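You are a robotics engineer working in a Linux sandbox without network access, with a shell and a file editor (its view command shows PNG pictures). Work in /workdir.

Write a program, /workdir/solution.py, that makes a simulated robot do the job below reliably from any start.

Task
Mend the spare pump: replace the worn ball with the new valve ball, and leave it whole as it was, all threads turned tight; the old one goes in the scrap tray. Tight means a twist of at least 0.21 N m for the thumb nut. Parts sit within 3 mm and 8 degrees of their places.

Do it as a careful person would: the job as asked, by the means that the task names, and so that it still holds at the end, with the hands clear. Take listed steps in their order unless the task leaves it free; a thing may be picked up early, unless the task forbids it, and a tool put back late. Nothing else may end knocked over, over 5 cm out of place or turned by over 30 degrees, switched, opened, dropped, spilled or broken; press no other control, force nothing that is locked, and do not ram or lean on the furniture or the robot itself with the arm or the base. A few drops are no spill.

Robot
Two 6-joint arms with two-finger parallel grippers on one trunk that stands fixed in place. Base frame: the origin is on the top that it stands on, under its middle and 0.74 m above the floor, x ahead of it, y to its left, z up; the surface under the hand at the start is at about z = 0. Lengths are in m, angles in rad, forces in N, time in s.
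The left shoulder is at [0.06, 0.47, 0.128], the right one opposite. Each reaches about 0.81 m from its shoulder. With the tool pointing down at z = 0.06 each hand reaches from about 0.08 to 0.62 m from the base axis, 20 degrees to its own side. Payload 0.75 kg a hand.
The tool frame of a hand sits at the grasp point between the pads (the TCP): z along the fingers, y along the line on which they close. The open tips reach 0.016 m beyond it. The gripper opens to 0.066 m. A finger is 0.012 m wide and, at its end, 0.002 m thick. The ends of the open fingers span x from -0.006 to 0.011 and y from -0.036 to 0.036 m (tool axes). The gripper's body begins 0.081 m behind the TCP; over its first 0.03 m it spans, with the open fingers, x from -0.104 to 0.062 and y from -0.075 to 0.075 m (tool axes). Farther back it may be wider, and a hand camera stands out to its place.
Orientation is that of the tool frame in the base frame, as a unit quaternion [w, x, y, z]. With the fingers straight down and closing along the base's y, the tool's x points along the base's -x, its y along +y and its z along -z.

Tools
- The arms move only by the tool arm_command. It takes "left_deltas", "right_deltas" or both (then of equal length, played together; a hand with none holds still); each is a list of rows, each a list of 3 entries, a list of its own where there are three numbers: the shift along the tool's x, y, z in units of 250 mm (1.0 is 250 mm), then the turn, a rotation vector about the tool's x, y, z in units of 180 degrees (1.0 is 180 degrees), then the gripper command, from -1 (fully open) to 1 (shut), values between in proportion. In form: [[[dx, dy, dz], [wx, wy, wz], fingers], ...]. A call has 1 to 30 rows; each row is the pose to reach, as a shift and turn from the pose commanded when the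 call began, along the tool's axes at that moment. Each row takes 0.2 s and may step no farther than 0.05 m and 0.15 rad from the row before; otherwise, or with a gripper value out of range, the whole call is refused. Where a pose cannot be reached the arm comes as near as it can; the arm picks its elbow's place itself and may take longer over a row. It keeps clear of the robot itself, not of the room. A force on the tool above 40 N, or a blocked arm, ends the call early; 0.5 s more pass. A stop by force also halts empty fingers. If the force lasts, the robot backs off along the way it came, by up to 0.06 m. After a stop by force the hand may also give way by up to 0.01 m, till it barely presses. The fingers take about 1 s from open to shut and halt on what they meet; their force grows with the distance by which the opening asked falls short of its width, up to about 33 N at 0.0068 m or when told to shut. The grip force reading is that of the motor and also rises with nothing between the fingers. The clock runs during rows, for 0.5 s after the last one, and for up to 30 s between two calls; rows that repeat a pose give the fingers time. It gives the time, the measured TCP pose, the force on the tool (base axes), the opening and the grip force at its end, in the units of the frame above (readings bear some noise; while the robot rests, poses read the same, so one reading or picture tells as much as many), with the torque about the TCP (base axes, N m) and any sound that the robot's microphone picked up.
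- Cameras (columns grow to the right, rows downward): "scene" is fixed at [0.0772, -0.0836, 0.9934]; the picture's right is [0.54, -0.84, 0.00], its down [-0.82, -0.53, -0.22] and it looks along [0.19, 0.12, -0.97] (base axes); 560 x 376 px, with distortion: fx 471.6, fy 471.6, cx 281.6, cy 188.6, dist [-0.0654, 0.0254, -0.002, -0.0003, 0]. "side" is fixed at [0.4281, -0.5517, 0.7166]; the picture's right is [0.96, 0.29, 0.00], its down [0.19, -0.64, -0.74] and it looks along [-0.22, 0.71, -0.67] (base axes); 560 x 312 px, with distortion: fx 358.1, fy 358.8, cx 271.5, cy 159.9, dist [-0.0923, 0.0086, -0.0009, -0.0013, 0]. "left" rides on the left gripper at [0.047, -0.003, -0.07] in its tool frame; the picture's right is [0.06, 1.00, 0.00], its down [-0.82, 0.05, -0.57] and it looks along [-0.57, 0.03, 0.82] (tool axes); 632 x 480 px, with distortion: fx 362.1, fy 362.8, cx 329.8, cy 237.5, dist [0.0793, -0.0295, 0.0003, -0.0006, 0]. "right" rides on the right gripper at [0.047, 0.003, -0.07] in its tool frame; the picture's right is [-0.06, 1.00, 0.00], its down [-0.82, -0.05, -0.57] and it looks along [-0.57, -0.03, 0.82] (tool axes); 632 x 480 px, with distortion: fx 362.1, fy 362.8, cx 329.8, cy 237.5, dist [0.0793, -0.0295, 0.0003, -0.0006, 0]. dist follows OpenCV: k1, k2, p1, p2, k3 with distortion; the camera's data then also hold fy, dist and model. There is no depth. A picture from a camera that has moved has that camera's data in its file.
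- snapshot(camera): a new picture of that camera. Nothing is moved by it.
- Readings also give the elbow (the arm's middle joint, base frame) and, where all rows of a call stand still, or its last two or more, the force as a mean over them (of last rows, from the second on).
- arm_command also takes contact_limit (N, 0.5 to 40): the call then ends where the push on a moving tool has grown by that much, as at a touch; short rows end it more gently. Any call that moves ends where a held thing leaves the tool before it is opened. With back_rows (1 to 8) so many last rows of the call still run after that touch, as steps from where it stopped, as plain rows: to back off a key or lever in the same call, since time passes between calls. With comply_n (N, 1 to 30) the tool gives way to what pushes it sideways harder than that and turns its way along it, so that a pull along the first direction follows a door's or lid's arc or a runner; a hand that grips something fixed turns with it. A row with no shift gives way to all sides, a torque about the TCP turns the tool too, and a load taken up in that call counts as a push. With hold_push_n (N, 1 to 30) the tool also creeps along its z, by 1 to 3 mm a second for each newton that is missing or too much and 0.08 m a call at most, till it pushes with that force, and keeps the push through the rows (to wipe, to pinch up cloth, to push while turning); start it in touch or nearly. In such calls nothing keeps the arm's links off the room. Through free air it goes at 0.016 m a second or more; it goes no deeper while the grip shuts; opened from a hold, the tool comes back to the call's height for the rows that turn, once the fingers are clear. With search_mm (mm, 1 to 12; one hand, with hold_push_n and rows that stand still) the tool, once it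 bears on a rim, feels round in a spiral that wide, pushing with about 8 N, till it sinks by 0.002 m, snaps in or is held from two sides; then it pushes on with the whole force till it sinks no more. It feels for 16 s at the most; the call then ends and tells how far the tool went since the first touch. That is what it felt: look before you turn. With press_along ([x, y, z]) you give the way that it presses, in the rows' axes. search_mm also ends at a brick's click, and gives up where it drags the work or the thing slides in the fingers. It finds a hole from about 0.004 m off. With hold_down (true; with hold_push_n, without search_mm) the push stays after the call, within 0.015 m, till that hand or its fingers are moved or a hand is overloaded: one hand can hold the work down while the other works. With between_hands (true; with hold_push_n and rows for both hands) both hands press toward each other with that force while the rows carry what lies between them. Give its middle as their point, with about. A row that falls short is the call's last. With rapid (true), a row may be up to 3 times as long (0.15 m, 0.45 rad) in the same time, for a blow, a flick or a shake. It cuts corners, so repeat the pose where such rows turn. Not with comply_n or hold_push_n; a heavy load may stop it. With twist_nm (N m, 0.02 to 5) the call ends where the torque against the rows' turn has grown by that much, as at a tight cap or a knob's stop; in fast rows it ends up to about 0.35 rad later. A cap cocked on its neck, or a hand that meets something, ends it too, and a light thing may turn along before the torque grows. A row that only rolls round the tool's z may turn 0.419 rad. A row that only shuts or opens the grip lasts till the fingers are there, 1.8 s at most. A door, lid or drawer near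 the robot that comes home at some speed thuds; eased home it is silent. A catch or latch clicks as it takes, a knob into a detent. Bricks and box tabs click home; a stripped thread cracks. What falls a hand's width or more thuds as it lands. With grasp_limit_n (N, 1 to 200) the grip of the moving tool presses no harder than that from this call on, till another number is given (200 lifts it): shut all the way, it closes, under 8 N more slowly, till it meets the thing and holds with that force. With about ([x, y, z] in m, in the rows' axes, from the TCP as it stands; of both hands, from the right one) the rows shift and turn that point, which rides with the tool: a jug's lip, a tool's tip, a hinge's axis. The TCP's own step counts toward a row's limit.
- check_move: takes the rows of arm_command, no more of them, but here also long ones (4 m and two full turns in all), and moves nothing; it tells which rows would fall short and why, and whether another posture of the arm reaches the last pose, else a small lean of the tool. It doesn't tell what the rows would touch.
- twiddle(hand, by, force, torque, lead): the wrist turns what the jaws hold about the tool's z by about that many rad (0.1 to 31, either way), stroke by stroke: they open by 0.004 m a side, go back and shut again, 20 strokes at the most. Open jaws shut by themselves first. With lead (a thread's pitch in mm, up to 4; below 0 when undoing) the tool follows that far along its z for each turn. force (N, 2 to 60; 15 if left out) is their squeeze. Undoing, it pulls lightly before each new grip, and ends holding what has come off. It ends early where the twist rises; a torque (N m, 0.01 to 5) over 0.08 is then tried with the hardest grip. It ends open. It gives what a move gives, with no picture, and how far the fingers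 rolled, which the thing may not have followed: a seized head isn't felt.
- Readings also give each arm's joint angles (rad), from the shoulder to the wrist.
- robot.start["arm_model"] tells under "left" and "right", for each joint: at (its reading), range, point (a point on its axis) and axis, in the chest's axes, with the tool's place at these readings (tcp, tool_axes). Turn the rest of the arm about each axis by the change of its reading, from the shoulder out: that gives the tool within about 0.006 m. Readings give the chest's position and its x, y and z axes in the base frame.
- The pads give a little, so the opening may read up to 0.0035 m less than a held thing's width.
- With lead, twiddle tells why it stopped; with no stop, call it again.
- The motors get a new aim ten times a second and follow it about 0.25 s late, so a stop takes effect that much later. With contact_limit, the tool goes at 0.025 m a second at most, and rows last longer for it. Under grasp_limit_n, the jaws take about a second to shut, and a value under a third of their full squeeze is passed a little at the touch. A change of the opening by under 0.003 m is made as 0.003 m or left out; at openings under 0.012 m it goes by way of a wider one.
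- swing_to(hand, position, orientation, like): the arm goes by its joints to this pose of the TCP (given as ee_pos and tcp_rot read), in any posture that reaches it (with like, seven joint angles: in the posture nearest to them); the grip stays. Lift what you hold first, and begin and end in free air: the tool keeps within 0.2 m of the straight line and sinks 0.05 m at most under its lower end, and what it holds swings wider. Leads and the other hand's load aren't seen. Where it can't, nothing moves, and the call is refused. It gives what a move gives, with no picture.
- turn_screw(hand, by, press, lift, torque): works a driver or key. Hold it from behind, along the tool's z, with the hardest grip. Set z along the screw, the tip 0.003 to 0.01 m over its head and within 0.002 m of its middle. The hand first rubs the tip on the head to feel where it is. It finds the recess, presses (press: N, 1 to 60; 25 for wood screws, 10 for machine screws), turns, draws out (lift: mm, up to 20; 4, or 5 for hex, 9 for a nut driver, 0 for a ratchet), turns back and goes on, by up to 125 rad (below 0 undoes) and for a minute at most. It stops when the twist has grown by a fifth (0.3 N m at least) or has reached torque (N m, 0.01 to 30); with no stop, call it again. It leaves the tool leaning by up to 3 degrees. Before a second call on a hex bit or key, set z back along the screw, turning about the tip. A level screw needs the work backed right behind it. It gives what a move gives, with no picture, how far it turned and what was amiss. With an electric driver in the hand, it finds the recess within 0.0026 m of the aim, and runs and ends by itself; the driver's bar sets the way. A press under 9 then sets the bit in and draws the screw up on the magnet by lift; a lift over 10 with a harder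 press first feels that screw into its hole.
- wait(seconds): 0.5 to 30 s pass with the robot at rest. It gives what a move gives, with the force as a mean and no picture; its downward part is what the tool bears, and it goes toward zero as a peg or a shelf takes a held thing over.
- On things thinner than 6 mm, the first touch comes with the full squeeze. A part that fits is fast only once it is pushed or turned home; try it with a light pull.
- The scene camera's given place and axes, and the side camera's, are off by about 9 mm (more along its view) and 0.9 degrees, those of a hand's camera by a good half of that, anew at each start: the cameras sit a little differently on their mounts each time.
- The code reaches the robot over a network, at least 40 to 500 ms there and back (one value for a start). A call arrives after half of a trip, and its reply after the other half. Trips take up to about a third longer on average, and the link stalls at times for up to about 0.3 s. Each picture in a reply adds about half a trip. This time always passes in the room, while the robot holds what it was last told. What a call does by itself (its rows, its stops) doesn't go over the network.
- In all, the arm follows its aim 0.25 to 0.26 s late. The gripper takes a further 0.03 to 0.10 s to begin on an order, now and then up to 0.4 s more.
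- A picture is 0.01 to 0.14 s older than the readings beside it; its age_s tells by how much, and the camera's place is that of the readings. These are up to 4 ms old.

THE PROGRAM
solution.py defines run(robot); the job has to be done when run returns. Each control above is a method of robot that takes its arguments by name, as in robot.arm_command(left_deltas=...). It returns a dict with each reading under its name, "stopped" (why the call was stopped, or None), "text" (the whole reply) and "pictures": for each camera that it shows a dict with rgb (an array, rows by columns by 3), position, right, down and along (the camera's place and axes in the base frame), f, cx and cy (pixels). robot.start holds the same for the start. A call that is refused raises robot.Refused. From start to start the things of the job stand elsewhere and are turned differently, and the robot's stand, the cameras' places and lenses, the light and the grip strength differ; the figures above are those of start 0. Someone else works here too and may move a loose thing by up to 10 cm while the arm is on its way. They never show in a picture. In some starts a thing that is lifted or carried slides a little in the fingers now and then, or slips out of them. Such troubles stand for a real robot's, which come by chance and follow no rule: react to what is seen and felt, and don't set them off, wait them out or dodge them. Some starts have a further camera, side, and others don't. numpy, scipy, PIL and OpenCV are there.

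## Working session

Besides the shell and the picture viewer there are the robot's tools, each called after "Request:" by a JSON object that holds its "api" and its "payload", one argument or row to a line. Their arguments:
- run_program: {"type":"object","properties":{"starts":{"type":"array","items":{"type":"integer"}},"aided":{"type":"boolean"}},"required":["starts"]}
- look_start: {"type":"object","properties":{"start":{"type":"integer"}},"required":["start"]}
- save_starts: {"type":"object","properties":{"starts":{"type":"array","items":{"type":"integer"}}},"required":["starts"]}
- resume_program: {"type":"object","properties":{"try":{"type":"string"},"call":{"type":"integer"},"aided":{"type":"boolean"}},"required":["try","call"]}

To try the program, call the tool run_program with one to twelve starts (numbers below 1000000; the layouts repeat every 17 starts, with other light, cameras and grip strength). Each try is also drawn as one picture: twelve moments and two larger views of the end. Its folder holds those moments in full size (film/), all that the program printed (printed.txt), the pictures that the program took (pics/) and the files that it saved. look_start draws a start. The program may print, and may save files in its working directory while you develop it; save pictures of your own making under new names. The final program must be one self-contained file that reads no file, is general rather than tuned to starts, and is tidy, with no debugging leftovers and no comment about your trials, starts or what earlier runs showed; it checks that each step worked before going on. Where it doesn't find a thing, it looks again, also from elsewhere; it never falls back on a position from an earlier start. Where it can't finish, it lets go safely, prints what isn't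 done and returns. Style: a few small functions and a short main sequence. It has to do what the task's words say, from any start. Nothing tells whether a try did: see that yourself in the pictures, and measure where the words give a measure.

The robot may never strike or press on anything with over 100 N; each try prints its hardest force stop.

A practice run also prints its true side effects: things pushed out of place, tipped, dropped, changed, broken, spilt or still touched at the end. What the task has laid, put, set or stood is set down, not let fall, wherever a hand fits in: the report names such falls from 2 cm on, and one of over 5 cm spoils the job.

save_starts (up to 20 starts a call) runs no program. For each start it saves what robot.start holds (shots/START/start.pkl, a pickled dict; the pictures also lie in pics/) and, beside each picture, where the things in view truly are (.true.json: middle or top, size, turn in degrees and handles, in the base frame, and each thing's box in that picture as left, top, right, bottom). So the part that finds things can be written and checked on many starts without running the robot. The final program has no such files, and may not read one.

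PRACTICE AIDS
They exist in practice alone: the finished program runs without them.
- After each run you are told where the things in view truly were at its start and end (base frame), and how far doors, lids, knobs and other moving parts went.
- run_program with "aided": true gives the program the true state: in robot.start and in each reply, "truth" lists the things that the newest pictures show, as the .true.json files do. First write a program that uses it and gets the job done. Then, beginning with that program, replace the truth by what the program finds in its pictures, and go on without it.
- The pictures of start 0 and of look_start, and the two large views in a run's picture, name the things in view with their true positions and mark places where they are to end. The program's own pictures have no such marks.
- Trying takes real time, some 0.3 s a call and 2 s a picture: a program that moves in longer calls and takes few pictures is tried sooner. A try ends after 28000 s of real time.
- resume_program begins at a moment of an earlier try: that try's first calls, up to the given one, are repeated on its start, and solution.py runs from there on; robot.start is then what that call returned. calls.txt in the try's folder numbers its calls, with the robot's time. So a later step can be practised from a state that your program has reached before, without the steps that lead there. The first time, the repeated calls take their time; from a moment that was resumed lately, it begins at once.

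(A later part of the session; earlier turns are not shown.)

```bash
cd /workdir && cat dev/head.py && cat src/10_geom.py src/20_shape.py src/25_parts.py
```

```text
"""Mend the spare pump: put the new valve ball in place of the worn one.

The thumb nuts, the manifold and the worn ball's cage come off and are stood on free places on the table. The worn
ball goes into the scrap tray and the new one onto its seat; then the parts go back and the nuts are turned tight.

Things are found by colour in the fixed cameras and measured by fitting their shapes to the edges in a hand's camera.
The pump is fixed to the table, so the sight of it also tells how far a hand truly is from its readings.
A step that does not check out is begun afresh from where the parts then are.
"""
import contextlib
import copy
import itertools

import cv2
import numpy as np
from scipy.spatial.transform import Rotation

MM = 0.001
UP = np.array([0.0, 0.0, 1.0])


class Trouble(Exception):
    """The job cannot go on."""


class Mishap(Trouble):
    """A step did not work out and may be tried again."""


# ---------------------------------------------------------------- poses

def pose(place=(0, 0, 0), turn=(0, 0, 0)):
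    """A 4 x 4 pose from a place and a rotation vector."""
    frame = np.eye(4)
    frame[:3, :3] = cv2.Rodrigues(np.array(turn, float))[0]
    frame[:3, 3] = place
    return frame


def inv(frame):
    return np.linalg.inv(frame)


def apply(frame, points):
    return np.asarray(points) @ frame[:3, :3].T + frame[:3, 3]


def nudged(frame, change):
    """The frame shifted by change[:3] and turned about its origin by change[3:], in its parent's axes."""
    result = pose(frame[:3, 3] + change[:3], change[3:] if len(change) > 3 else (0, 0, 0))
    result[:3, :3] = result[:3, :3] @ frame[:3, :3]
    return result


def raised(frame, height):
    return nudged(frame, UP * height)


def backed(tool, distance):
    return tool @ pose(-UP * distance)


def gap(start, end):
    """The change with which nudged takes start to end."""
    return np.r_[end[:3, 3] - start[:3, 3], Rotation.from_matrix(end[:3, :3] @ start[:3, :3].T).as_rotvec()]


def size(vector):
    return np.linalg.norm(vector, axis=-1)


def unit(vector):
    return vector / np.maximum(size(vector), 1e-12)[..., None]


def heading(frame):
    return np.arctan2(-frame[0, 1], frame[1, 1])


def angle(one, other):
    return np.arctan2(size(np.cross(one, other)), np.dot(one, other))


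def downward(place, yaw=0.0):
    """The tool pose with the fingers straight down; at yaw 0 they close along y."""
    return pose(place, (0, 0, yaw)) @ pose(turn=(0, np.pi, 0))


# ---------------------------------------------------------------- shapes

class Solid:
    """A convex body through stacked rings of corners: its faces, and points along its edges."""

    def __init__(self, rings, drawn=True):
        rings = np.array(rings) * MM
        ahead = np.roll(rings, -1, 1)
        walls = unit(np.cross(ahead[:-1] - rings[:-1], rings[1:] - rings[:-1]))
        lid = np.broadcast_to(unit(rings[-1].mean(0) - rings[0].mean(0)), rings[:1].shape)
        faces = np.concatenate([-lid, walls, lid])
        self.corners = rings.reshape(-1, 3)
        self.normals = np.vstack([-lid[0, 0], *walls, lid[0, 0]])
        self.offsets = np.sum(self.normals * np.vstack([rings[0, 0], *rings[:-1], rings[-1, 0]]), 1)
        edges = np.concatenate([np.stack([rings, ahead, faces[:-1], faces[1:]], 2),
                                np.stack([rings[:-1], rings[1:], np.roll(walls, 1, 1), walls], 2)])
        start, end, one, other = edges.reshape(-1, 4, 3).transpose(1, 0, 2)
        counts = np.maximum(1, np.round(size(end - start) / (2 * MM))).astype(int) * drawn
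        index = np.repeat(np.arange(len(counts)), counts)
        share = (np.cumsum(counts)[index] - np.arange(len(index)) - 0.5) / counts[index]
        run = (end - start)[index]
        self.edges = np.stack([start[index] + share[:, None] * run, unit(run), one[index], other[index]], 1)

    def at(self, frame):
        """A copy of the body at another pose."""
        other = copy.copy(self)
        other.corners = apply(frame, self.corners)
        other.normals = self.normals @ frame[:3, :3].T
        other.offsets = self.offsets + other.normals @ frame[:3, 3]
        other.edges = self.edges @ frame[:3, :3].T
        other.edges[:, 0] += frame[:3, 3]
        return other

    def distances(self, points):
        return (points @ self.normals.T - self.offsets).max(-1)

    def hides(self, points, eye):
        """Which points lie behind or in the body, as seen from the eye."""
        out = points @ self.normals.T - self.offsets + 0.05 * MM
        rate = (eye - points) @ self.normals.T + 1e-12
        share = -out / rate
        return np.where(rate < 0, share, 0).max(1).clip(0) < np.where(rate > 0, share, 1).min(1)


def turned(profile, y=0.0, sides=40, x=0.0, drawn=True):
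    """An upright body of revolution, or a prism, from (radius, height) pairs in mm."""
    angles = np.arange(sides) * 2 * np.pi / sides
    return Solid([[(x + r * np.cos(a), y + r * np.sin(a), z) for a in angles] for r, z in profile], drawn)


def block(half_x, half_y, low, high, drawn=True):
    """An upright box, in mm."""
    corners = ((1, 1), (-1, 1), (-1, -1), (1, -1))
    return Solid([[(a * half_x, b * half_y, z) for a, b in corners] for z in (low, high)], drawn)


def placed(shape, frame):
    return [solid.at(frame) for solid in shape]


def outline(shape, eye):
    """Points on the outlines and creases of a list of solids that the eye sees, and their directions."""
    points, along, one, other = np.concatenate([solid.edges for solid in shape]).transpose(1, 0, 2)
    view = unit(eye - points)
    first, second = np.sum(one * view, 1), np.sum(other * view, 1)
    crease = (np.sum(one * other, 1) < 0.85) & (np.minimum(first, second) > 0.15)
    index = np.flatnonzero(((first > 0) != (second > 0)) | crease)
    for solid in shape:
        index = index[~solid.hides(points[index], eye)]
    return points[index], along[index]


# ---------------------------------------------------------------- the parts, each upright on its own origin

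DECK, PLATE, COLLAR = 88 * MM, 10 * MM, 8 * MM  # heights of the pump's body, the manifold's plate and a seat
STUD_Y, SEAT_Y = 110 * MM, 45 * MM  # from the pump's middle
THREAD, PITCH = 8 * MM, 1.25 * MM  # a nut's whole travel, and its travel for each turn
BALL_RADIUS = 11 * MM
TIGHT = 0.21  # N m

BODY = [block(27, 128, 72, 88), block(51.2, 110, 0, 4), block(37, 36, 8, 66, False), block(30, 88, 8, 68, False)]
BODY += [turned([(4, 88), (4, 113)], y, sides=16) for y in (110, -110)]
BODY += [turned([(17.5, 88), (17.5, 96)], y) for y in (45, -45)]
MANIFOLD = [block(27, 128, 0, 10), turned([(15, 50), (15, 68)], sides=6), turned([(6.8, 68), (6.8, 68.06)]),
            block(12, 25, 18, 42, False), block(9, 9, 40, 50, False)]
MANIFOLD += [turned([(23.6, 10), (23.6, 43.3), (20, 47.3)], y) for y in (45, -45)]
NUT = [turned([(8.5, 0), (8.5, 13)]), turned([(13.85, 13), (13.85, 22.4), (13.15, 24)], sides=72),
       turned([(5.1, -0.06), (4.3, 24.06)], sides=30)]
CAGE = [turned([(17, 26.1), (17, 27.7), (14.4, 30.2)]), turned([(8.85, 30.2), (8.85, 30.26)], sides=24),
        turned([(16.6, 4), (16.6, 27)]), turned([(17, 0.1), (17, 8)]), turned([(14, 0.04), (14, 0.1)])]
BALL = [turned([(11 * np.sin(a), -11 * np.cos(a)) for a in np.linspace(0.1, np.pi - 0.1, 16)], sides=30)]
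TRAY = [block(45, 60, 0, 4)]
TRAY += [block(2, 60, 0, 30).at(pose((x, 0, 0))) for x in (-0.043, 0.043)]
TRAY += [block(45, 2, 0, 30).at(pose((0, y, 0))) for y in (-0.058, 0.058)]
REST = [block(20, 75, 0, 12)]
LEAFLET = [Solid([[(96, 210, 0), (-96, 210, 0), (-96, -210, 0), (96, -210, 0)],
                  [(46, 210, 265), (42, 210, 265), (42, -210, 265), (46, -210, 265)]], False)]
WALLS = [block(600, 50, 0, 600, False).at(pose((0, 0.63, 0))), block(50, 900, 0, 600, False).at(pose((0.49, 0, 0)))]
ROBOT = [turned([(55, 0), (55, 12), (40, 45)], sides=12), turned([(26, 0), (26, 800)], sides=12)]
ROBOT += [turned([(105, 0), (105, 30), (70, 180)], y, 12, 60) for y in (470, -470)]
```

```bash
cd /workdir && cat src/30_vision.py
```

```text
# ---------------------------------------------------------------- pictures

BORDER = 35  # pixels of padding round an edge map


class Picture:
    """A picture with its lens; frame is the camera's pose and blind marks the pixels to ignore.

    hue holds the log ratios of red to green and of green to blue, less those of the table (the cast).
    """

    def __init__(self, data, cast=None):
        self.rgb = np.asarray(data["rgb"], np.float32)[..., :3]
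        self.lens = np.array([[data["f"], 0, data["cx"]], [0, data.get("fy", data["f"]), data["cy"]], [0, 0, 1]])
        self.dist = np.array(data.get("dist", np.zeros(5)), float)
        self.frame = pose(data["position"], Rotation.from_matrix(
            np.array([data["right"], data["down"], data["along"]]).T).as_rotvec())
        self.blind = np.zeros(self.rgb.shape[:2], np.uint8)
        self.tone = np.log(cv2.GaussianBlur(self.rgb, (0, 0), 0.7) + max(30, 0.6 * np.median(self.rgb)))
        hue = -np.diff(np.log(cv2.GaussianBlur(self.rgb, (0, 0), 0.8) + 4))
        self.cast = np.median(hue[self.rgb[..., 1] >= np.median(self.rgb[..., 1])], 0) if cast is None else cast
        glare = self.rgb[..., :1] > 243
        self.hue = (hue - self.cast) * np.where(glare, np.float32(1.8), np.float32(1))

    def pixels(self, points):
        """Where points given in the camera's frame show."""
        x, y = np.moveaxis((points[..., :2] / np.maximum(points[..., 2:], 1e-3)).clip(-1.3, 1.3), -1, 0)
        k1, k2, p1, p2, k3 = self.dist
        r = x * x + y * y
        bulge = 1 + r * (k1 + r * (k2 + r * k3))
        bent = np.stack([x * bulge + 2 * p1 * x * y + p2 * (r + 2 * x * x),
                         y * bulge + 2 * p2 * x * y + p1 * (r + 2 * y * y)], -1)
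        return bent * np.diag(self.lens)[:2] + self.lens[:2, 2]

    def shows_at(self, points):
        """Where points given in the base frame show."""
        return self.pixels(apply(inv(self.frame), points))

    def rays(self, pixels):
        flat = cv2.undistortPoints(np.reshape(pixels, (-1, 1, 2)).astype(float), self.lens, self.dist)[:, 0]
        return unit(np.c_[flat, np.ones(len(flat))]) @ self.frame[:3, :3].T

    def on_level(self, pixels, height):
        """The points at a given height that pixels show."""
        rays = self.rays(pixels)
        return self.frame[:3, 3] + rays * (height - self.frame[2, 3]) / np.minimum(rays[:, 2:], -0.01)

    def clear(self, pixels):
        """Which pixels lie in the picture and are not to be ignored."""
        inner = pixels.clip(3, np.array(self.blind.shape[::-1]) - 4)
        column, row = np.moveaxis(np.round(inner).astype(int), -1, 0)
        return np.all(inner == pixels, -1) & (self.blind[row, column] == 0)

    def mask(self, shape, margin=0):
        """The pixels that a shape given in the base frame covers."""
        mask = np.zeros_like(self.blind)
        for solid in shape:
            cover(mask, self, apply(inv(self.frame), solid.corners))
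        return cv2.dilate(mask, np.ones((2 * margin + 1,) * 2))

    def without(self, shape, margin=4):
        """The same picture with a shape's pixels ignored as well."""
        other = copy.copy(self)
        other.blind = self.blind | self.mask(shape, margin)
        return other

    def edges_across(self, pixels, normals, reach):
        """Offsets along the normals at which edges lie, and their strengths from 0 to 1."""
        steps = np.arange(-reach - 2, reach + 2.1)
        line = pixels[:, None] + steps[:, None] * normals[:, None]
        aside = (normals[:, ::-1] * (1, -1))[:, None]
        tone = np.mean([sample(self.tone, line + k * aside) for k in (-1.5, 0, 1.5)], 0)
        slope = contrast(tone[:, 2:] - tone[:, :-2])
        before, here, after = slope[:, :-2], slope[:, 1:-1], slope[:, 2:]
        offsets = steps[2:-2] + ((after - before) / np.maximum(4 * here - 2 * before - 2 * after, 1e-9)).clip(-1, 1)
        return offsets, np.where((here >= before) & (here > after), edginess(here), 0)


def sample(image, pixels):
    return cv2.remap(image, pixels.astype(np.float32), None, cv2.INTER_LINEAR, borderMode=cv2.BORDER_REPLICATE)


def contrast(change):
    """The size of a change of tone; hue counts for more than brightness."""
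    grey = change.mean(-1)
    return np.sqrt(grey ** 2 + 2 * np.sum((change - grey[..., None]) ** 2, -1))


def edginess(slope):
    excess = np.maximum(slope - 0.012, 0)
    return excess / (excess + 0.04)


def traced(picture, points, along, seen):
    """For edge points of a thing at the pose seen (camera frame): those in view, their pixels and normals."""
    pixels = picture.pixels(apply(seen, points))
    run = picture.pixels(apply(seen, points + along * 1e-4)) - pixels
    keep = picture.clear(pixels)
    return points[keep], pixels[keep], unit(run[keep])[:, ::-1] * (1, -1)


def fit_edges(picture, edges, seen, leeway, reaches=(10, 6, 3, 2), prior=None):
    """Move a thing's pose in the camera frame till its edges lie on the picture's.

    edges(eye) gives its edge points; leeway is how far it may be from the prior along and about its own axes.
    Returns the pose and the share of the edge points that found an edge.
    """
    prior = seen if prior is None else prior
    stiffness = np.diag(np.array(leeway, float) ** -2)
    share = 0.0
    for reach in reaches:
        points, pixels, normals = traced(picture, *edges(inv(seen)[:3, 3]), seen)
        if len(points) < 12:
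            return seen, 0.0
        offsets, strengths = picture.edges_across(pixels, normals, reach)

        def shifts(frame):
            return np.sum((picture.pixels(apply(frame, points)) - pixels) * normals, 1)

        slopes = np.array([shifts(seen @ pose(d[:3], d[3:])) for d in np.eye(6) * 1e-5]).T / 1e-5
        for spread in np.array([0.6, 0.45, 0.35, 0.3]) * reach:
            misses = offsets - shifts(seen)[:, None]
            votes = strengths / (1 + (misses / spread) ** 2 / 2) ** 2
            best = np.arange(len(votes)), (votes * strengths).argmax(1)
            weighted = slopes.T * votes[best] / (2 * spread) ** 2
            change = np.linalg.solve(weighted @ slopes + stiffness,
                                     weighted @ misses[best] + stiffness @ gap(np.eye(4), inv(seen) @ prior))
            seen = seen @ pose(change[:3], change[3:])
        share = np.mean((strengths[best] > 0.15) & (np.abs(misses[best]) < 1.2))
    return seen, share


def edge_maps(picture):
    """Half-size maps of the picture's edges, one for each of twelve directions."""
    down, right = np.gradient(cv2.pyrDown(picture.tone), axis=(0, 1))
    maps = []
    for slant in np.arange(12) * np.pi / 12:
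        across = contrast(right * np.cos(slant) + down * np.sin(slant))
        along = contrast(down * np.cos(slant) - right * np.sin(slant))
        found = edginess(2 * (across - 2 * along)) * (picture.blind[::2, ::2] == 0)
        maps.append(np.pad(cv2.GaussianBlur(cv2.dilate(found, np.ones((3, 3))), (0, 0), 1), BORDER))
    return maps


def shifted_guesses(picture, maps, edges, seen, reach, count):
    """The poses, shifted across the view by up to reach pixels, at which a thing's edges meet most edges."""
    points, pixels, normals = traced(picture, *edges(inv(seen)[:3, 3]), seen)
    if len(points) < 12:
        return []
    span = reach // 2
    score = np.zeros((2 * span + 1,) * 2)
    bins = np.round(np.arctan2(normals[:, 1], normals[:, 0]) * 12 / np.pi).astype(int) % 12
    for (u, v), k in zip(np.round(pixels / 2).astype(int) + BORDER, bins):
        score += maps[k][v - span:v + span + 1, u - span:u + span + 1]
    peaks = np.argwhere(score == cv2.dilate(score, np.ones((7, 7))))
    peaks = peaks[np.argsort(-score[tuple(peaks.T)])[:count]]
    scale = 2 * np.median(apply(seen, points)[:, 2]) / picture.lens[0, 0]
    return [pose(((u - span) * scale, (v - span) * scale, 0)) @ seen for v, u in peaks]


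def finger_edges(opening):
    """Points on the three straight lines of each finger's outline, in the tool frame."""
    lines = [((8.2, 3.2, 14.1), (16.0, 18.4, -23.4), 25), ((5.8, 0, 16.5), (-0.9, 0, 16.6), 12),
             ((-2.9, 0.2, 14.6), (-15.4, 3.5, -21.4), 30)]
    points = np.vstack([np.linspace(a, b, count) for a, b, count in lines]) * MM + (0, opening / 2, 0)
    along = np.vstack([[unit(np.subtract(b, a))] * count for a, b, count in lines])
    return np.vstack([points, points * (1, -1, 1)]), np.vstack([along, along * (1, -1, 1)])


def finger_mask(picture, mount, opening):
    """The pixels that the fingers cover, with a margin."""
    tip = [(7.7, 0, 16.6), (7.7, 2.2, 16.6), (-2.2, 0, 16.6), (-2.2, 2.2, 16.6)]
    middle = [(17, 4, -28), (17, 20.5, -28), (-18, 4, -28), (-18, 20.5, -28)]
    root = [(21, 5, -42), (21, 34, -42), (-30, 5, -68), (10, 40, -68), (10, 5, -68)]
    mask = np.zeros_like(picture.blind)
    for corners in (tip + middle, middle + root):
        for side in (1, -1):
            points = (np.array(corners) * MM + (0, opening / 2, 0)) * (1, side, 1)
            cover(mask, picture, apply(inv(mount), points))
    return cv2.dilate(mask, np.ones((9, 9)))


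def cover(mask, picture, corners):
    """Mark the pixels of the convex body with these corners (camera frame)."""
    if len(corners) < 12:
        corners = np.linspace(corners[:, None], corners[None], 30).reshape(-1, 3)
    corners = corners[corners[:, 2] > 0.75 * np.abs(corners[:, :2]).max(1)]
    if len(corners):
        cv2.fillConvexPoly(mask, cv2.convexHull(np.round(picture.pixels(corners)).astype(np.int32)), 255)


def camera_mount(picture, nominal, opening):
    """The camera's pose on the hand, from the outline of the dark open fingers, and how well it fits."""
    grey = picture.rgb.mean(2)
    dark = np.percentile(grey, 20)
    tone = picture.tone
    picture.tone = np.dstack([cv2.GaussianBlur(grey, (0, 0), 0.7).clip(1.7 * dark) / np.median(grey)] * 3)

    def edges(_):
        return finger_edges(opening)

    maps = edge_maps(picture)
    fits = [fit_edges(picture, edges, guess, [0.01] * 3 + [0.006] * 3, (20, 12, 6, 3, 2), inv(nominal))
            for depth in (-0.008, 0, 0.008)
            for guess in shifted_guesses(picture, maps, edges, pose((0, 0, depth)) @ inv(nominal), 50, 2)]
    picture.tone = tone
    seen, share = max(fits, key=lambda fit: fit[1])
    return inv(seen), share


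def locate(picture, shape, seen, leeway, enough=0.7, reaches=(14, 10, 6, 4, 3, 2)):
    """A shape's pose in the camera frame (or None), sought in widening circles round the expected one, and its fit."""
    def edges(eye):
        return outline(shape, eye)

    def rounds():
        yield [seen]
        maps, pivot = edge_maps(picture), pose(apply(inv(seen), (0, 0, 0.1)))
        shifts = (0, 2 * leeway[0], -2 * leeway[0]) if leeway[0] > 0.015 else [0]
        turns = [1.4 * way * turn for turn in np.diag(leeway[3:])[[2, 0, 1]] for way in (1, -1) if size(turn) > 0.03]
        for turn, y, x in itertools.product([np.zeros(3), *turns], shifts, shifts):
            guess = seen @ pivot @ pose((x, y, 0), turn) @ inv(pivot)
            yield shifted_guesses(picture, maps, edges, guess, 70, 2 if turn.any() else 3)

    best = None, 0.0
    for guesses in rounds():
        fits = [fit_edges(picture, edges, guess, leeway, reaches, seen) for guess in guesses]
        best = max([best, *fits], key=lambda fit: fit[1])
        DEBUG(picture, shape, *best, None)  #D
        if best[1] >= enough:
            break
    return best if best[1] >= 0.56 else (None, 0.0)


HUES = {"table": (0, 0), "carton": (0.16, 0.22), "wood": (0.31, 0.3), "brass": (0.17, 0.5),
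        "green": (-0.7, 0.52), "red": (1.0, 0.02), "blue": (-0.6, -0.3)}
TINTS = {"slate": (0.01, -0.09), "white": (0.055, 0.015)}


def coloured(picture, colour):
    """The pixels that are slate grey, white, or nearer to the named hue than to any other."""
    grey = picture.rgb.mean(2)
    if colour == "slate":
        marked = (picture.hue[..., 1] < -0.04) & (picture.hue[..., 0] > -0.15) & (grey > 0.45 * np.median(grey))
    elif colour == "white":
        marked = cv2.GaussianBlur(grey, (0, 0), 1) > 1.08 * cv2.medianBlur(np.uint8(grey), 75)
    else:
        nearest = np.argmin([size(picture.hue - np.float32(hue)) for hue in HUES.values()], 0)
        marked = nearest == list(HUES).index(colour)
    return marked & (picture.blind == 0)


def looks(picture, shape, colour):
    """Whether most of what shows of a shape given in the base frame has a colour, glare aside."""
    inside = (picture.mask(shape) > picture.blind) & (picture.rgb.min(2) < 228)
    hue = (HUES | TINTS)[colour]
    return inside.any() and size(np.median(picture.hue[inside], 0) - hue) < 0.015 + 0.45 * size(hue)


def patches(picture, colour, height, least, most):
    """The middles of the patches of a colour that lie at a height and whose area is in a range (cm2), largest first."""
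    found = []
    for contour in cv2.findContours(coloured(picture, colour).astype(np.uint8), cv2.RETR_LIST, 1)[0]:
        rim = np.concatenate([contour + corner for corner in itertools.product((-0.5, 0.5), repeat=2)])
        points = picture.on_level(rim, height)[:, :2].astype(np.float32)
        area = cv2.contourArea(cv2.convexHull(points)) * 1e4
        if least < area < most and cv2.contourArea(contour, oriented=True) <= 0:
            found.append((area, cv2.minAreaRect(points)[0]))
    return [np.array([*middle, height]) for _, middle in sorted(found, reverse=True)]
```

```bash
cd /workdir && cat src/40_arm.py src/50_scene.py
```

```text
# ---------------------------------------------------------------- the arms

WIDE = 0.066  # the gripper's full opening
WRIST, LINKS = 0.2, 0.606  # from the TCP to the wrist; upper arm and forearm together
STRETCH, JUT = 0.596, 0.022  # limits: from shoulder to wrist; the elbow out to the side
BEND, ROLL = 2.14, 2.9  # limits of the wrist's angles
CRUISE = 0.225  # the height at which a hand travels


def hand_points(opening):
    """Points on the fingers, the camera, the gripper's body and the wrist, in the tool frame."""
    finger = np.linspace([(8, 2, 16), (-3, 2, 16), (8, 0, 16), (-3, 0, 16)],
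                         [(21, 34, -55), (-27, 34, -55), (21, 5, -55), (-27, 5, -55)], 8)
    finger = finger.reshape(-1, 3) + (0, opening / MM / 2, 0)
    boxes = (np.mgrid[25:72:3j, -22:22:3j, -58:-57], np.mgrid[-104:62:8j, -75:75:7j, -111:-81:2j],
             np.mgrid[-55:55:3j, -55:55:3j, -240:-140:4j])
    return np.vstack([finger, finger * (1, -1, 1), *(box.reshape(3, -1).T for box in boxes)]) * MM


def lean_of(tool):
    """The turn that takes the fingers from straight down to their direction."""
    return unit(np.cross(-UP, tool[:3, 2])) * angle(-UP, tool[:3, 2])


class Arm:
    """One arm. aim is the commanded pose of its tool, read what the motors tell, tool where it truly is.

    load is the part in its fingers and hold that part's pose in the tool frame. peep is the lean of the grip
    with which its camera still sees past the edge of a held manifold.
    """

    def __init__(self, robot, side):
        self.robot, self.side, self.sign = robot, side, 1 if side == "left" else -1
        self.shoulder = np.add(robot.start["arm_model"][side]["point"][1], robot.start["chest position"])
        self.mount = (pose((0.047, -0.0029 * self.sign, -0.07), (0, 0, -0.06 * self.sign))
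                      @ pose(turn=(0, -np.radians(35), 0)) @ pose(turn=(0, 0, np.pi / 2)))
        self.home = downward(self.shoulder * (1, 0.9, 0) + (0.22, 0, 0.27))
        self.error, self.peep = np.zeros((2, 3)), 0.0
        self.opening, self.cast, self.load, self.hold = WIDE, None, None, np.eye(4)
        self.note(robot.start)
        self.aim, self.unsure, self.stops = self.read, True, 0

    def note(self, reply):
        turn = Rotation.from_quat(np.roll(reply[self.side + "_tcp_rot"], -1)).as_rotvec()
        self.read = pose(reply[self.side + "_ee_pos"], turn)
        self.force = np.array(reply[self.side + "_force"])
        self.torque = np.array(reply[self.side + "_ft_torque"])
        self.width = reply[self.side + "_gripper_width"]
        self.joints = reply[self.side + "_joint angles"]
        self.stopped = "out of reach" if "out of reach" in reply["text"] else reply["stopped"]

    def bearing(self, place):
        return np.arctan2(place[1] - self.shoulder[1], place[0] - self.shoulder[0])

    def plane(self, frame):
        """The axes that turn with the arm; the error of the readings is kept in these."""
        return pose(turn=UP * self.bearing(frame[:3, 3]))[:3, :3]

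    def error_at(self, frame):
        return (self.error @ self.plane(frame).T).ravel()

    @property
    def tool(self):
        return nudged(self.read, self.error_at(self.read))

    @tool.setter
    def tool(self, frame):
        self.error = gap(self.read, frame).reshape(2, 3) @ self.plane(frame)

    def posture(self, frame):
        """A tool pose as place, lean (2) and the wrist's roll from the middle of its range."""
        lean = lean_of(frame)
        roll = heading(pose(turn=-lean) @ frame) - self.bearing(frame[:3, 3])
        return np.r_[frame[:3, 3], lean[:2], (roll + np.pi) % (2 * np.pi) - np.pi]

    def frame(self, posture):
        return nudged(downward(posture[:3], posture[5] + self.bearing(posture)), np.r_[0, 0, 0, posture[3:5], 0])

    def wrist(self, frame):
        return frame[:3, 3] - WRIST * frame[:3, 2] - self.shoulder

    def limits(self, frame):
        """The arm's stretch, how far its elbow juts out sideways, and the sizes of the wrist's three angles."""
        wrist = self.wrist(frame)
        slope, fold = np.arcsin(unit(wrist)[2]), np.arccos(min(1, size(wrist) / LINKS))
        forearm = pose(turn=UP * np.arctan2(wrist[1], wrist[0])) @ pose(turn=(0, np.pi / 2 + fold - slope, 0))
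        jut = self.sign * unit(wrist[:2])[1] * min(0, np.cos(slope + fold)) * LINKS / 2
        return size(wrist), jut, *np.abs(Rotation.from_matrix((inv(forearm) @ frame)[:3, :3]).as_euler("ZYZ"))

    def strain(self, frame):
        """A cost for the wrist's roll and the arm's stretch, steep near the limits."""
        stretch, jut, *_ = self.limits(frame)
        return 0.3 * abs(self.posture(frame)[5]) + 8 * stretch + 300 * max(0, stretch - 0.58, jut - JUT)

    def reaches(self, goal):
        """Whether the arm gets to a tool pose clear of the mast and well within its limits."""
        frame = nudged(goal, -self.error_at(goal))
        stretch, jut, twist, bend, roll = self.limits(frame)
        mast = size(np.linspace(self.shoulder, self.shoulder + self.wrist(frame), 20)[:, :2]).min()
        return (0.22 < stretch < STRETCH and jut < JUT and size(self.wrist(frame)[:2]) > 0.16 and mast > 0.075
                and twist < 1.25 and 0.3 < bend < BEND and max(roll, abs(self.posture(frame)[5])) < 2.7)

    def within_reach(self, frame):
        """The pose, shifted outward till the elbow stays in, and leaned as far as it takes to reach it."""
        axis = unit(np.cross(frame[:3, 2], frame[:3, 3] - self.shoulder))
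        for _ in range(400):
            stretch, jut, _, bend, _ = self.limits(frame)
            if jut > JUT:
                frame = nudged(frame, self.plane(frame)[:, 0] * MM)
            elif stretch > STRETCH or bend > BEND:
                frame = nudged(frame, np.r_[0, 0, 0, 0.008 * axis])
            else:
                return frame
        raise Mishap(f"the {self.side} arm does not reach {frame[:3, 3].round(2)}")

    def path(self, start, goals):
        """Poses from start through the goals, each no more than a row from the last."""
        frames = []
        for a, b in itertools.pairwise(map(self.posture, [start, *goals])):
            turn = size((b - a)[3:5]) + abs(b[5] + self.bearing(b) - a[5] - self.bearing(a))
            count = int(max(size((b - a)[:3]) / 0.04, turn / 0.13) + 0.999)
            frames += [self.within_reach(self.frame(p)) for p in np.linspace(a, b, count + 1)[1:]]
        return frames

    def send(self, changes, **options):
        """Play rows of shifts and turns in the tool's axes."""
        rows = [[list(change[:3] / 0.25), list(change[3:] / np.pi), 1 - 2 * self.opening / WIDE] for change in changes]
        self.note(self.robot.arm_command(**{self.side + "_deltas": rows}, **options))
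        self.aim = self.aim @ pose(changes[-1][:3], changes[-1][3:])
        lag = gap(self.read, self.aim)
        if self.stopped or "hold_push_n" in options or size(lag[:3]) > 0.05 or size(lag[3:]) > 0.15:
            self.aim, self.unsure = self.read, True
        self.mind_load()

    def mind_load(self):
        """Keep track of the load; one that is gone has fallen about where the hand is."""
        if self.load:
            self.load.frame = self.tool @ self.hold
        if self.load and not self.holding():
            self.load.lost = True
            raise Mishap(f"the {self.unload().name} slipped out of the fingers")

    def play(self, frames, **options):
        """Command these poses one after the other."""
        rows = [self.aim]
        for frame in frames:
            start, change = rows[-1], gap(rows[-1], frame)
            count = int(max(size(change[:3]) / 0.048, size(change[3:]) / 0.145)) + 1
            rows += [nudged(start, change * (k + 1) / count) for k in range(count)]
        for first in range(1, len(rows), 20):
            self.send([gap(np.eye(4), inv(self.aim) @ row) for row in rows[first:first + 20]], **options)
            if self.stopped:
                self.stops += 1
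                raise (Mishap if self.stops < 4 else Trouble)(f"the {self.side} arm was stopped: {self.stopped}")

    def move(self, *goals):
        """Take the true tool through the goals; it comes to rest a few millimetres off."""
        self.play(self.path(self.aim, [nudged(goal, -self.error_at(goal)) for goal in goals]))

    def route(self, goal):
        """The corners of a way up, across and down, or straight to a goal close by; off the table it backs out."""
        away, start = gap(self.tool, goal), backed(self.tool, max(0, 0.085 - self.tool[2, 3]))
        if size(away[:2]) < 0.02 and size(away[3:]) < 0.3:
            return self.tool, self.tool, goal
        height = CRUISE + 0.4 * self.hold[2, 3]
        return start, *(raised(frame, max(0, height - frame[2, 3])) for frame in (start, goal))

    def steady(self):
        """After a stop, a swing on the spot at home makes the commanded pose known again."""
        if self.unsure:
            turn = np.roll(Rotation.from_matrix(self.home[:3, :3]).as_quat(), 1)
            self.note(self.robot.swing_to(hand=self.side, position=list(self.home[:3, 3]), orientation=list(turn),
                                          like=list(self.joints)))
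            self.aim, self.unsure = self.home, False

    def miss(self, goal):
        """How far the load, or the empty tool, is from where it would be with the tool at the goal."""
        return gap(self.tool @ self.hold, goal @ self.hold)

    def nudge(self, change):
        self.play([self.within_reach(nudged(self.aim @ self.hold, change) @ inv(self.hold))])

    def settle(self, goal, across, upright, tries):
        """Work off what the joints' friction has left between the tool and the goal; give way to what is in the way."""
        for _ in range(tries):
            miss = self.miss(goal)
            st(self, 'settle ' + g6(miss))  #D
            if self.force[2] > 9:
                miss[2] = 4 * MM
                goal = raised(goal, self.tool[2, 3] + MM - goal[2, 3])
            elif size(miss[:2]) < across and abs(miss[2]) < upright or size(self.force) > 18:
                break
            self.nudge(miss * (0.8, 0.8, 0.8 * (abs(miss[2]) > upright / 2), 0.3, 0.3, 0.8))

    def lower(self, goal):
        """Sink to the goal in small steps; True where something bears the load before that."""
        free = self.force[2]
        for _ in range(40):
            miss, height = self.miss(goal), self.read[2, 3]
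            if miss[2] > -1.5 * MM:
                break
            self.nudge(np.r_[miss[:2] * 0.7, -3 * MM, miss[3:] * 0.5])
            st(self, 'lower ' + g6(self.miss(goal)))  #D
            if height - self.read[2, 3] > 2 * MM:
                free = min(self.force[2], free + 1)
            if self.force[2] - max(free, 0) > 6:
                return True
        return False

    def lift(self, height):
        """Draw the load straight up in small steps; False where it is held fast."""
        start, aim = self.tool, self.aim
        for _ in range(40):
            miss = self.miss(start)
            st(self, 'lift ' + g6(miss))  #D
            if -miss[2] > height:
                return True
            if self.force[2] < -12.5 - self.load.weight:
                break
            self.nudge(np.r_[miss[:2] * 0.7, 4 * MM if -miss[2] < 3 * MM else 7 * MM])
        self.play([aim])
        return False

    def grip(self, opening, **options):
        self.opening = opening
        self.send([np.zeros(6)], **options)

    def holding(self):
        return self.width > self.opening + 2 * MM

    def holds_straight(self):
        return not self.load.lost and angle(self.hold[:3, 2], -UP) < 0.28

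    def unload(self):
        part, self.load, self.hold = self.load, None, np.eye(4)
        return part

    def roll_to(self, roll, shift=(0, 0, 0), **options):
        """Turn about the tool's own axis, shifting a little on the way."""
        turn = roll - self.posture(self.aim)[5]
        change = np.r_[shift @ self.aim[:3, :3], 0, 0, -turn]
        self.send(np.linspace(np.zeros(6), change, int(abs(turn) / 0.415) + 2)[1:], **options)

    def look(self):
        picture = Picture(self.robot.snapshot(camera=self.side)["pictures"][self.side], self.cast)
        picture.frame = self.tool @ self.mount
        picture.blind = finger_mask(picture, self.mount, self.width)
        return picture

    def calibrate(self):
        """Learn how the camera sits on the hand, from the open fingers; against another background if need be."""
        for yaw in (0, -0.7, 0.7, -1.4):
            self.move(nudged(self.home, np.r_[0, 0, 0, UP * yaw * self.sign]))
            picture = Picture(self.robot.snapshot(camera=self.side)["pictures"][self.side])
            mount, share = camera_mount(picture, self.mount, self.width)
            say('mount', share)  #D
            if share > 0.65:
                edge_row = picture.pixels(apply(inv(mount), (0.027, 0, 0.066)))[1]
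                self.mount, self.cast, self.peep = mount, picture.cast, max(0, 32 - edge_row) / 220
                return
        raise Trouble(f"the {self.side} hand's camera does not make out the fingers")


# ---------------------------------------------------------------- the table

CELL = 0.005
GRID = np.dstack(np.meshgrid(np.arange(-0.06, 0.66, CELL), np.arange(-0.6, 0.6, CELL), 0, indexing="ij"))


def bare_table(picture):
    """For each grid cell, how far the bare table reaches round it."""
    pixels = picture.shows_at(GRID)
    tone = sample(cv2.GaussianBlur(picture.tone, (0, 0), 1), pixels)
    slope = np.hypot(*map(contrast, np.gradient(tone, axis=(0, 1))))
    even = (slope < max(0.018, 3 * np.median(slope))) & picture.clear(pixels)
    _, labels, stats, _ = cv2.connectedComponentsWithStats(cv2.medianBlur(even.astype(np.uint8), 3), connectivity=4)
    areas = np.r_[0, stats[1:, cv2.CC_STAT_AREA]]
    table = areas[labels] > areas.max() / 6
    return cv2.distanceTransform(np.pad(table, 1).astype(np.uint8), cv2.DIST_L2, 5)[1:-1, 1:-1] * CELL


def find_leaflet(picture):
    """The pose at which the leaflet's border is brighter inside than outside."""
    rise = unit(np.array([0.138, 0, 0.265]))
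    border = [((-0.096, y, 0), rise) for y in np.linspace(-0.19, 0.19, 14)]
    border += [((-0.096, 0.21 * side, 0) + rise * up, (0, -side, 0))
               for side in (1, -1) for up in np.linspace(0.02, 0.2, 6)]
    points, inward = np.moveaxis(np.array(border), 1, 0)
    places = GRID[70::2, 60:-60:2].reshape(-1, 1, 3)
    grey = picture.tone.mean(2)
    best = []
    for yaw in np.radians(np.arange(-45, 46, 2)):
        inner, outer = (sample(grey, picture.shows_at(places + apply(pose(turn=UP * yaw), points + inward * step)))
                        for step in (0.007, -0.011))
        score = (inner - outer).clip(-0.05, 0.08).mean(1)
        best.append((score.max(), pose(places[score.argmax(), 0], UP * yaw)))
    return max(best, key=lambda entry: entry[0])[1]


def find_slab(picture, marked, half_x, half_y, height):
    """The pose of a level rectangle that the marked pixels fill at a height, or None."""
    pixels = picture.shows_at(GRID + UP * height)
    evidence = np.float32((2 * sample(np.float32(marked), pixels) - 1) * picture.clear(pixels))
    offsets = GRID[:61, :61] - GRID[30, 30]
    best = [(0.3, None)]
    for yaw in np.radians(np.arange(-90, 90, 2)):
        out = (np.abs(apply(pose(turn=-UP * yaw), offsets)[..., :2]) - (half_x, half_y)).max(2)
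        inside, wider = ((0.5 - (out - margin) / CELL).clip(0, 1) for margin in (0, 0.015))
        score = (cv2.filter2D(evidence, -1, inside, borderType=cv2.BORDER_CONSTANT)
                 - cv2.filter2D(evidence.clip(0), -1, wider - inside, borderType=cv2.BORDER_CONSTANT)) / inside.sum()
        best.append((score.max(), pose(GRID.reshape(-1, 3)[score.argmax()], UP * yaw)))
    return max(best, key=lambda entry: entry[0])[1]


def find_tray(picture):
    return find_slab(picture, coloured(picture, "red"), 0.045, 0.06, 0.02)


def find_pump(picture):
    """The pose of the whole pump, from the manifold's plate with the nuts on it, or None."""
    whole = BODY + placed(MANIFOLD, pose(UP * DECK))
    whole += [solid for y in (STUD_Y, -STUD_Y) for solid in placed(NUT, pose((0, y, DECK + PLATE)))]
    frame = find_slab(picture, coloured(picture, "slate") | coloured(picture, "brass"), 0.027, 0.128, DECK + PLATE)
    if frame is None:
        return None
    leeway = 0.01, 0.01, 0.01, 0.005, 0.005, 0.1
    seen, _ = locate(picture, whole, inv(picture.frame) @ frame, leeway, 0.6, (4, 3, 2, 2))
    return None if seen is None else picture.frame @ seen
```

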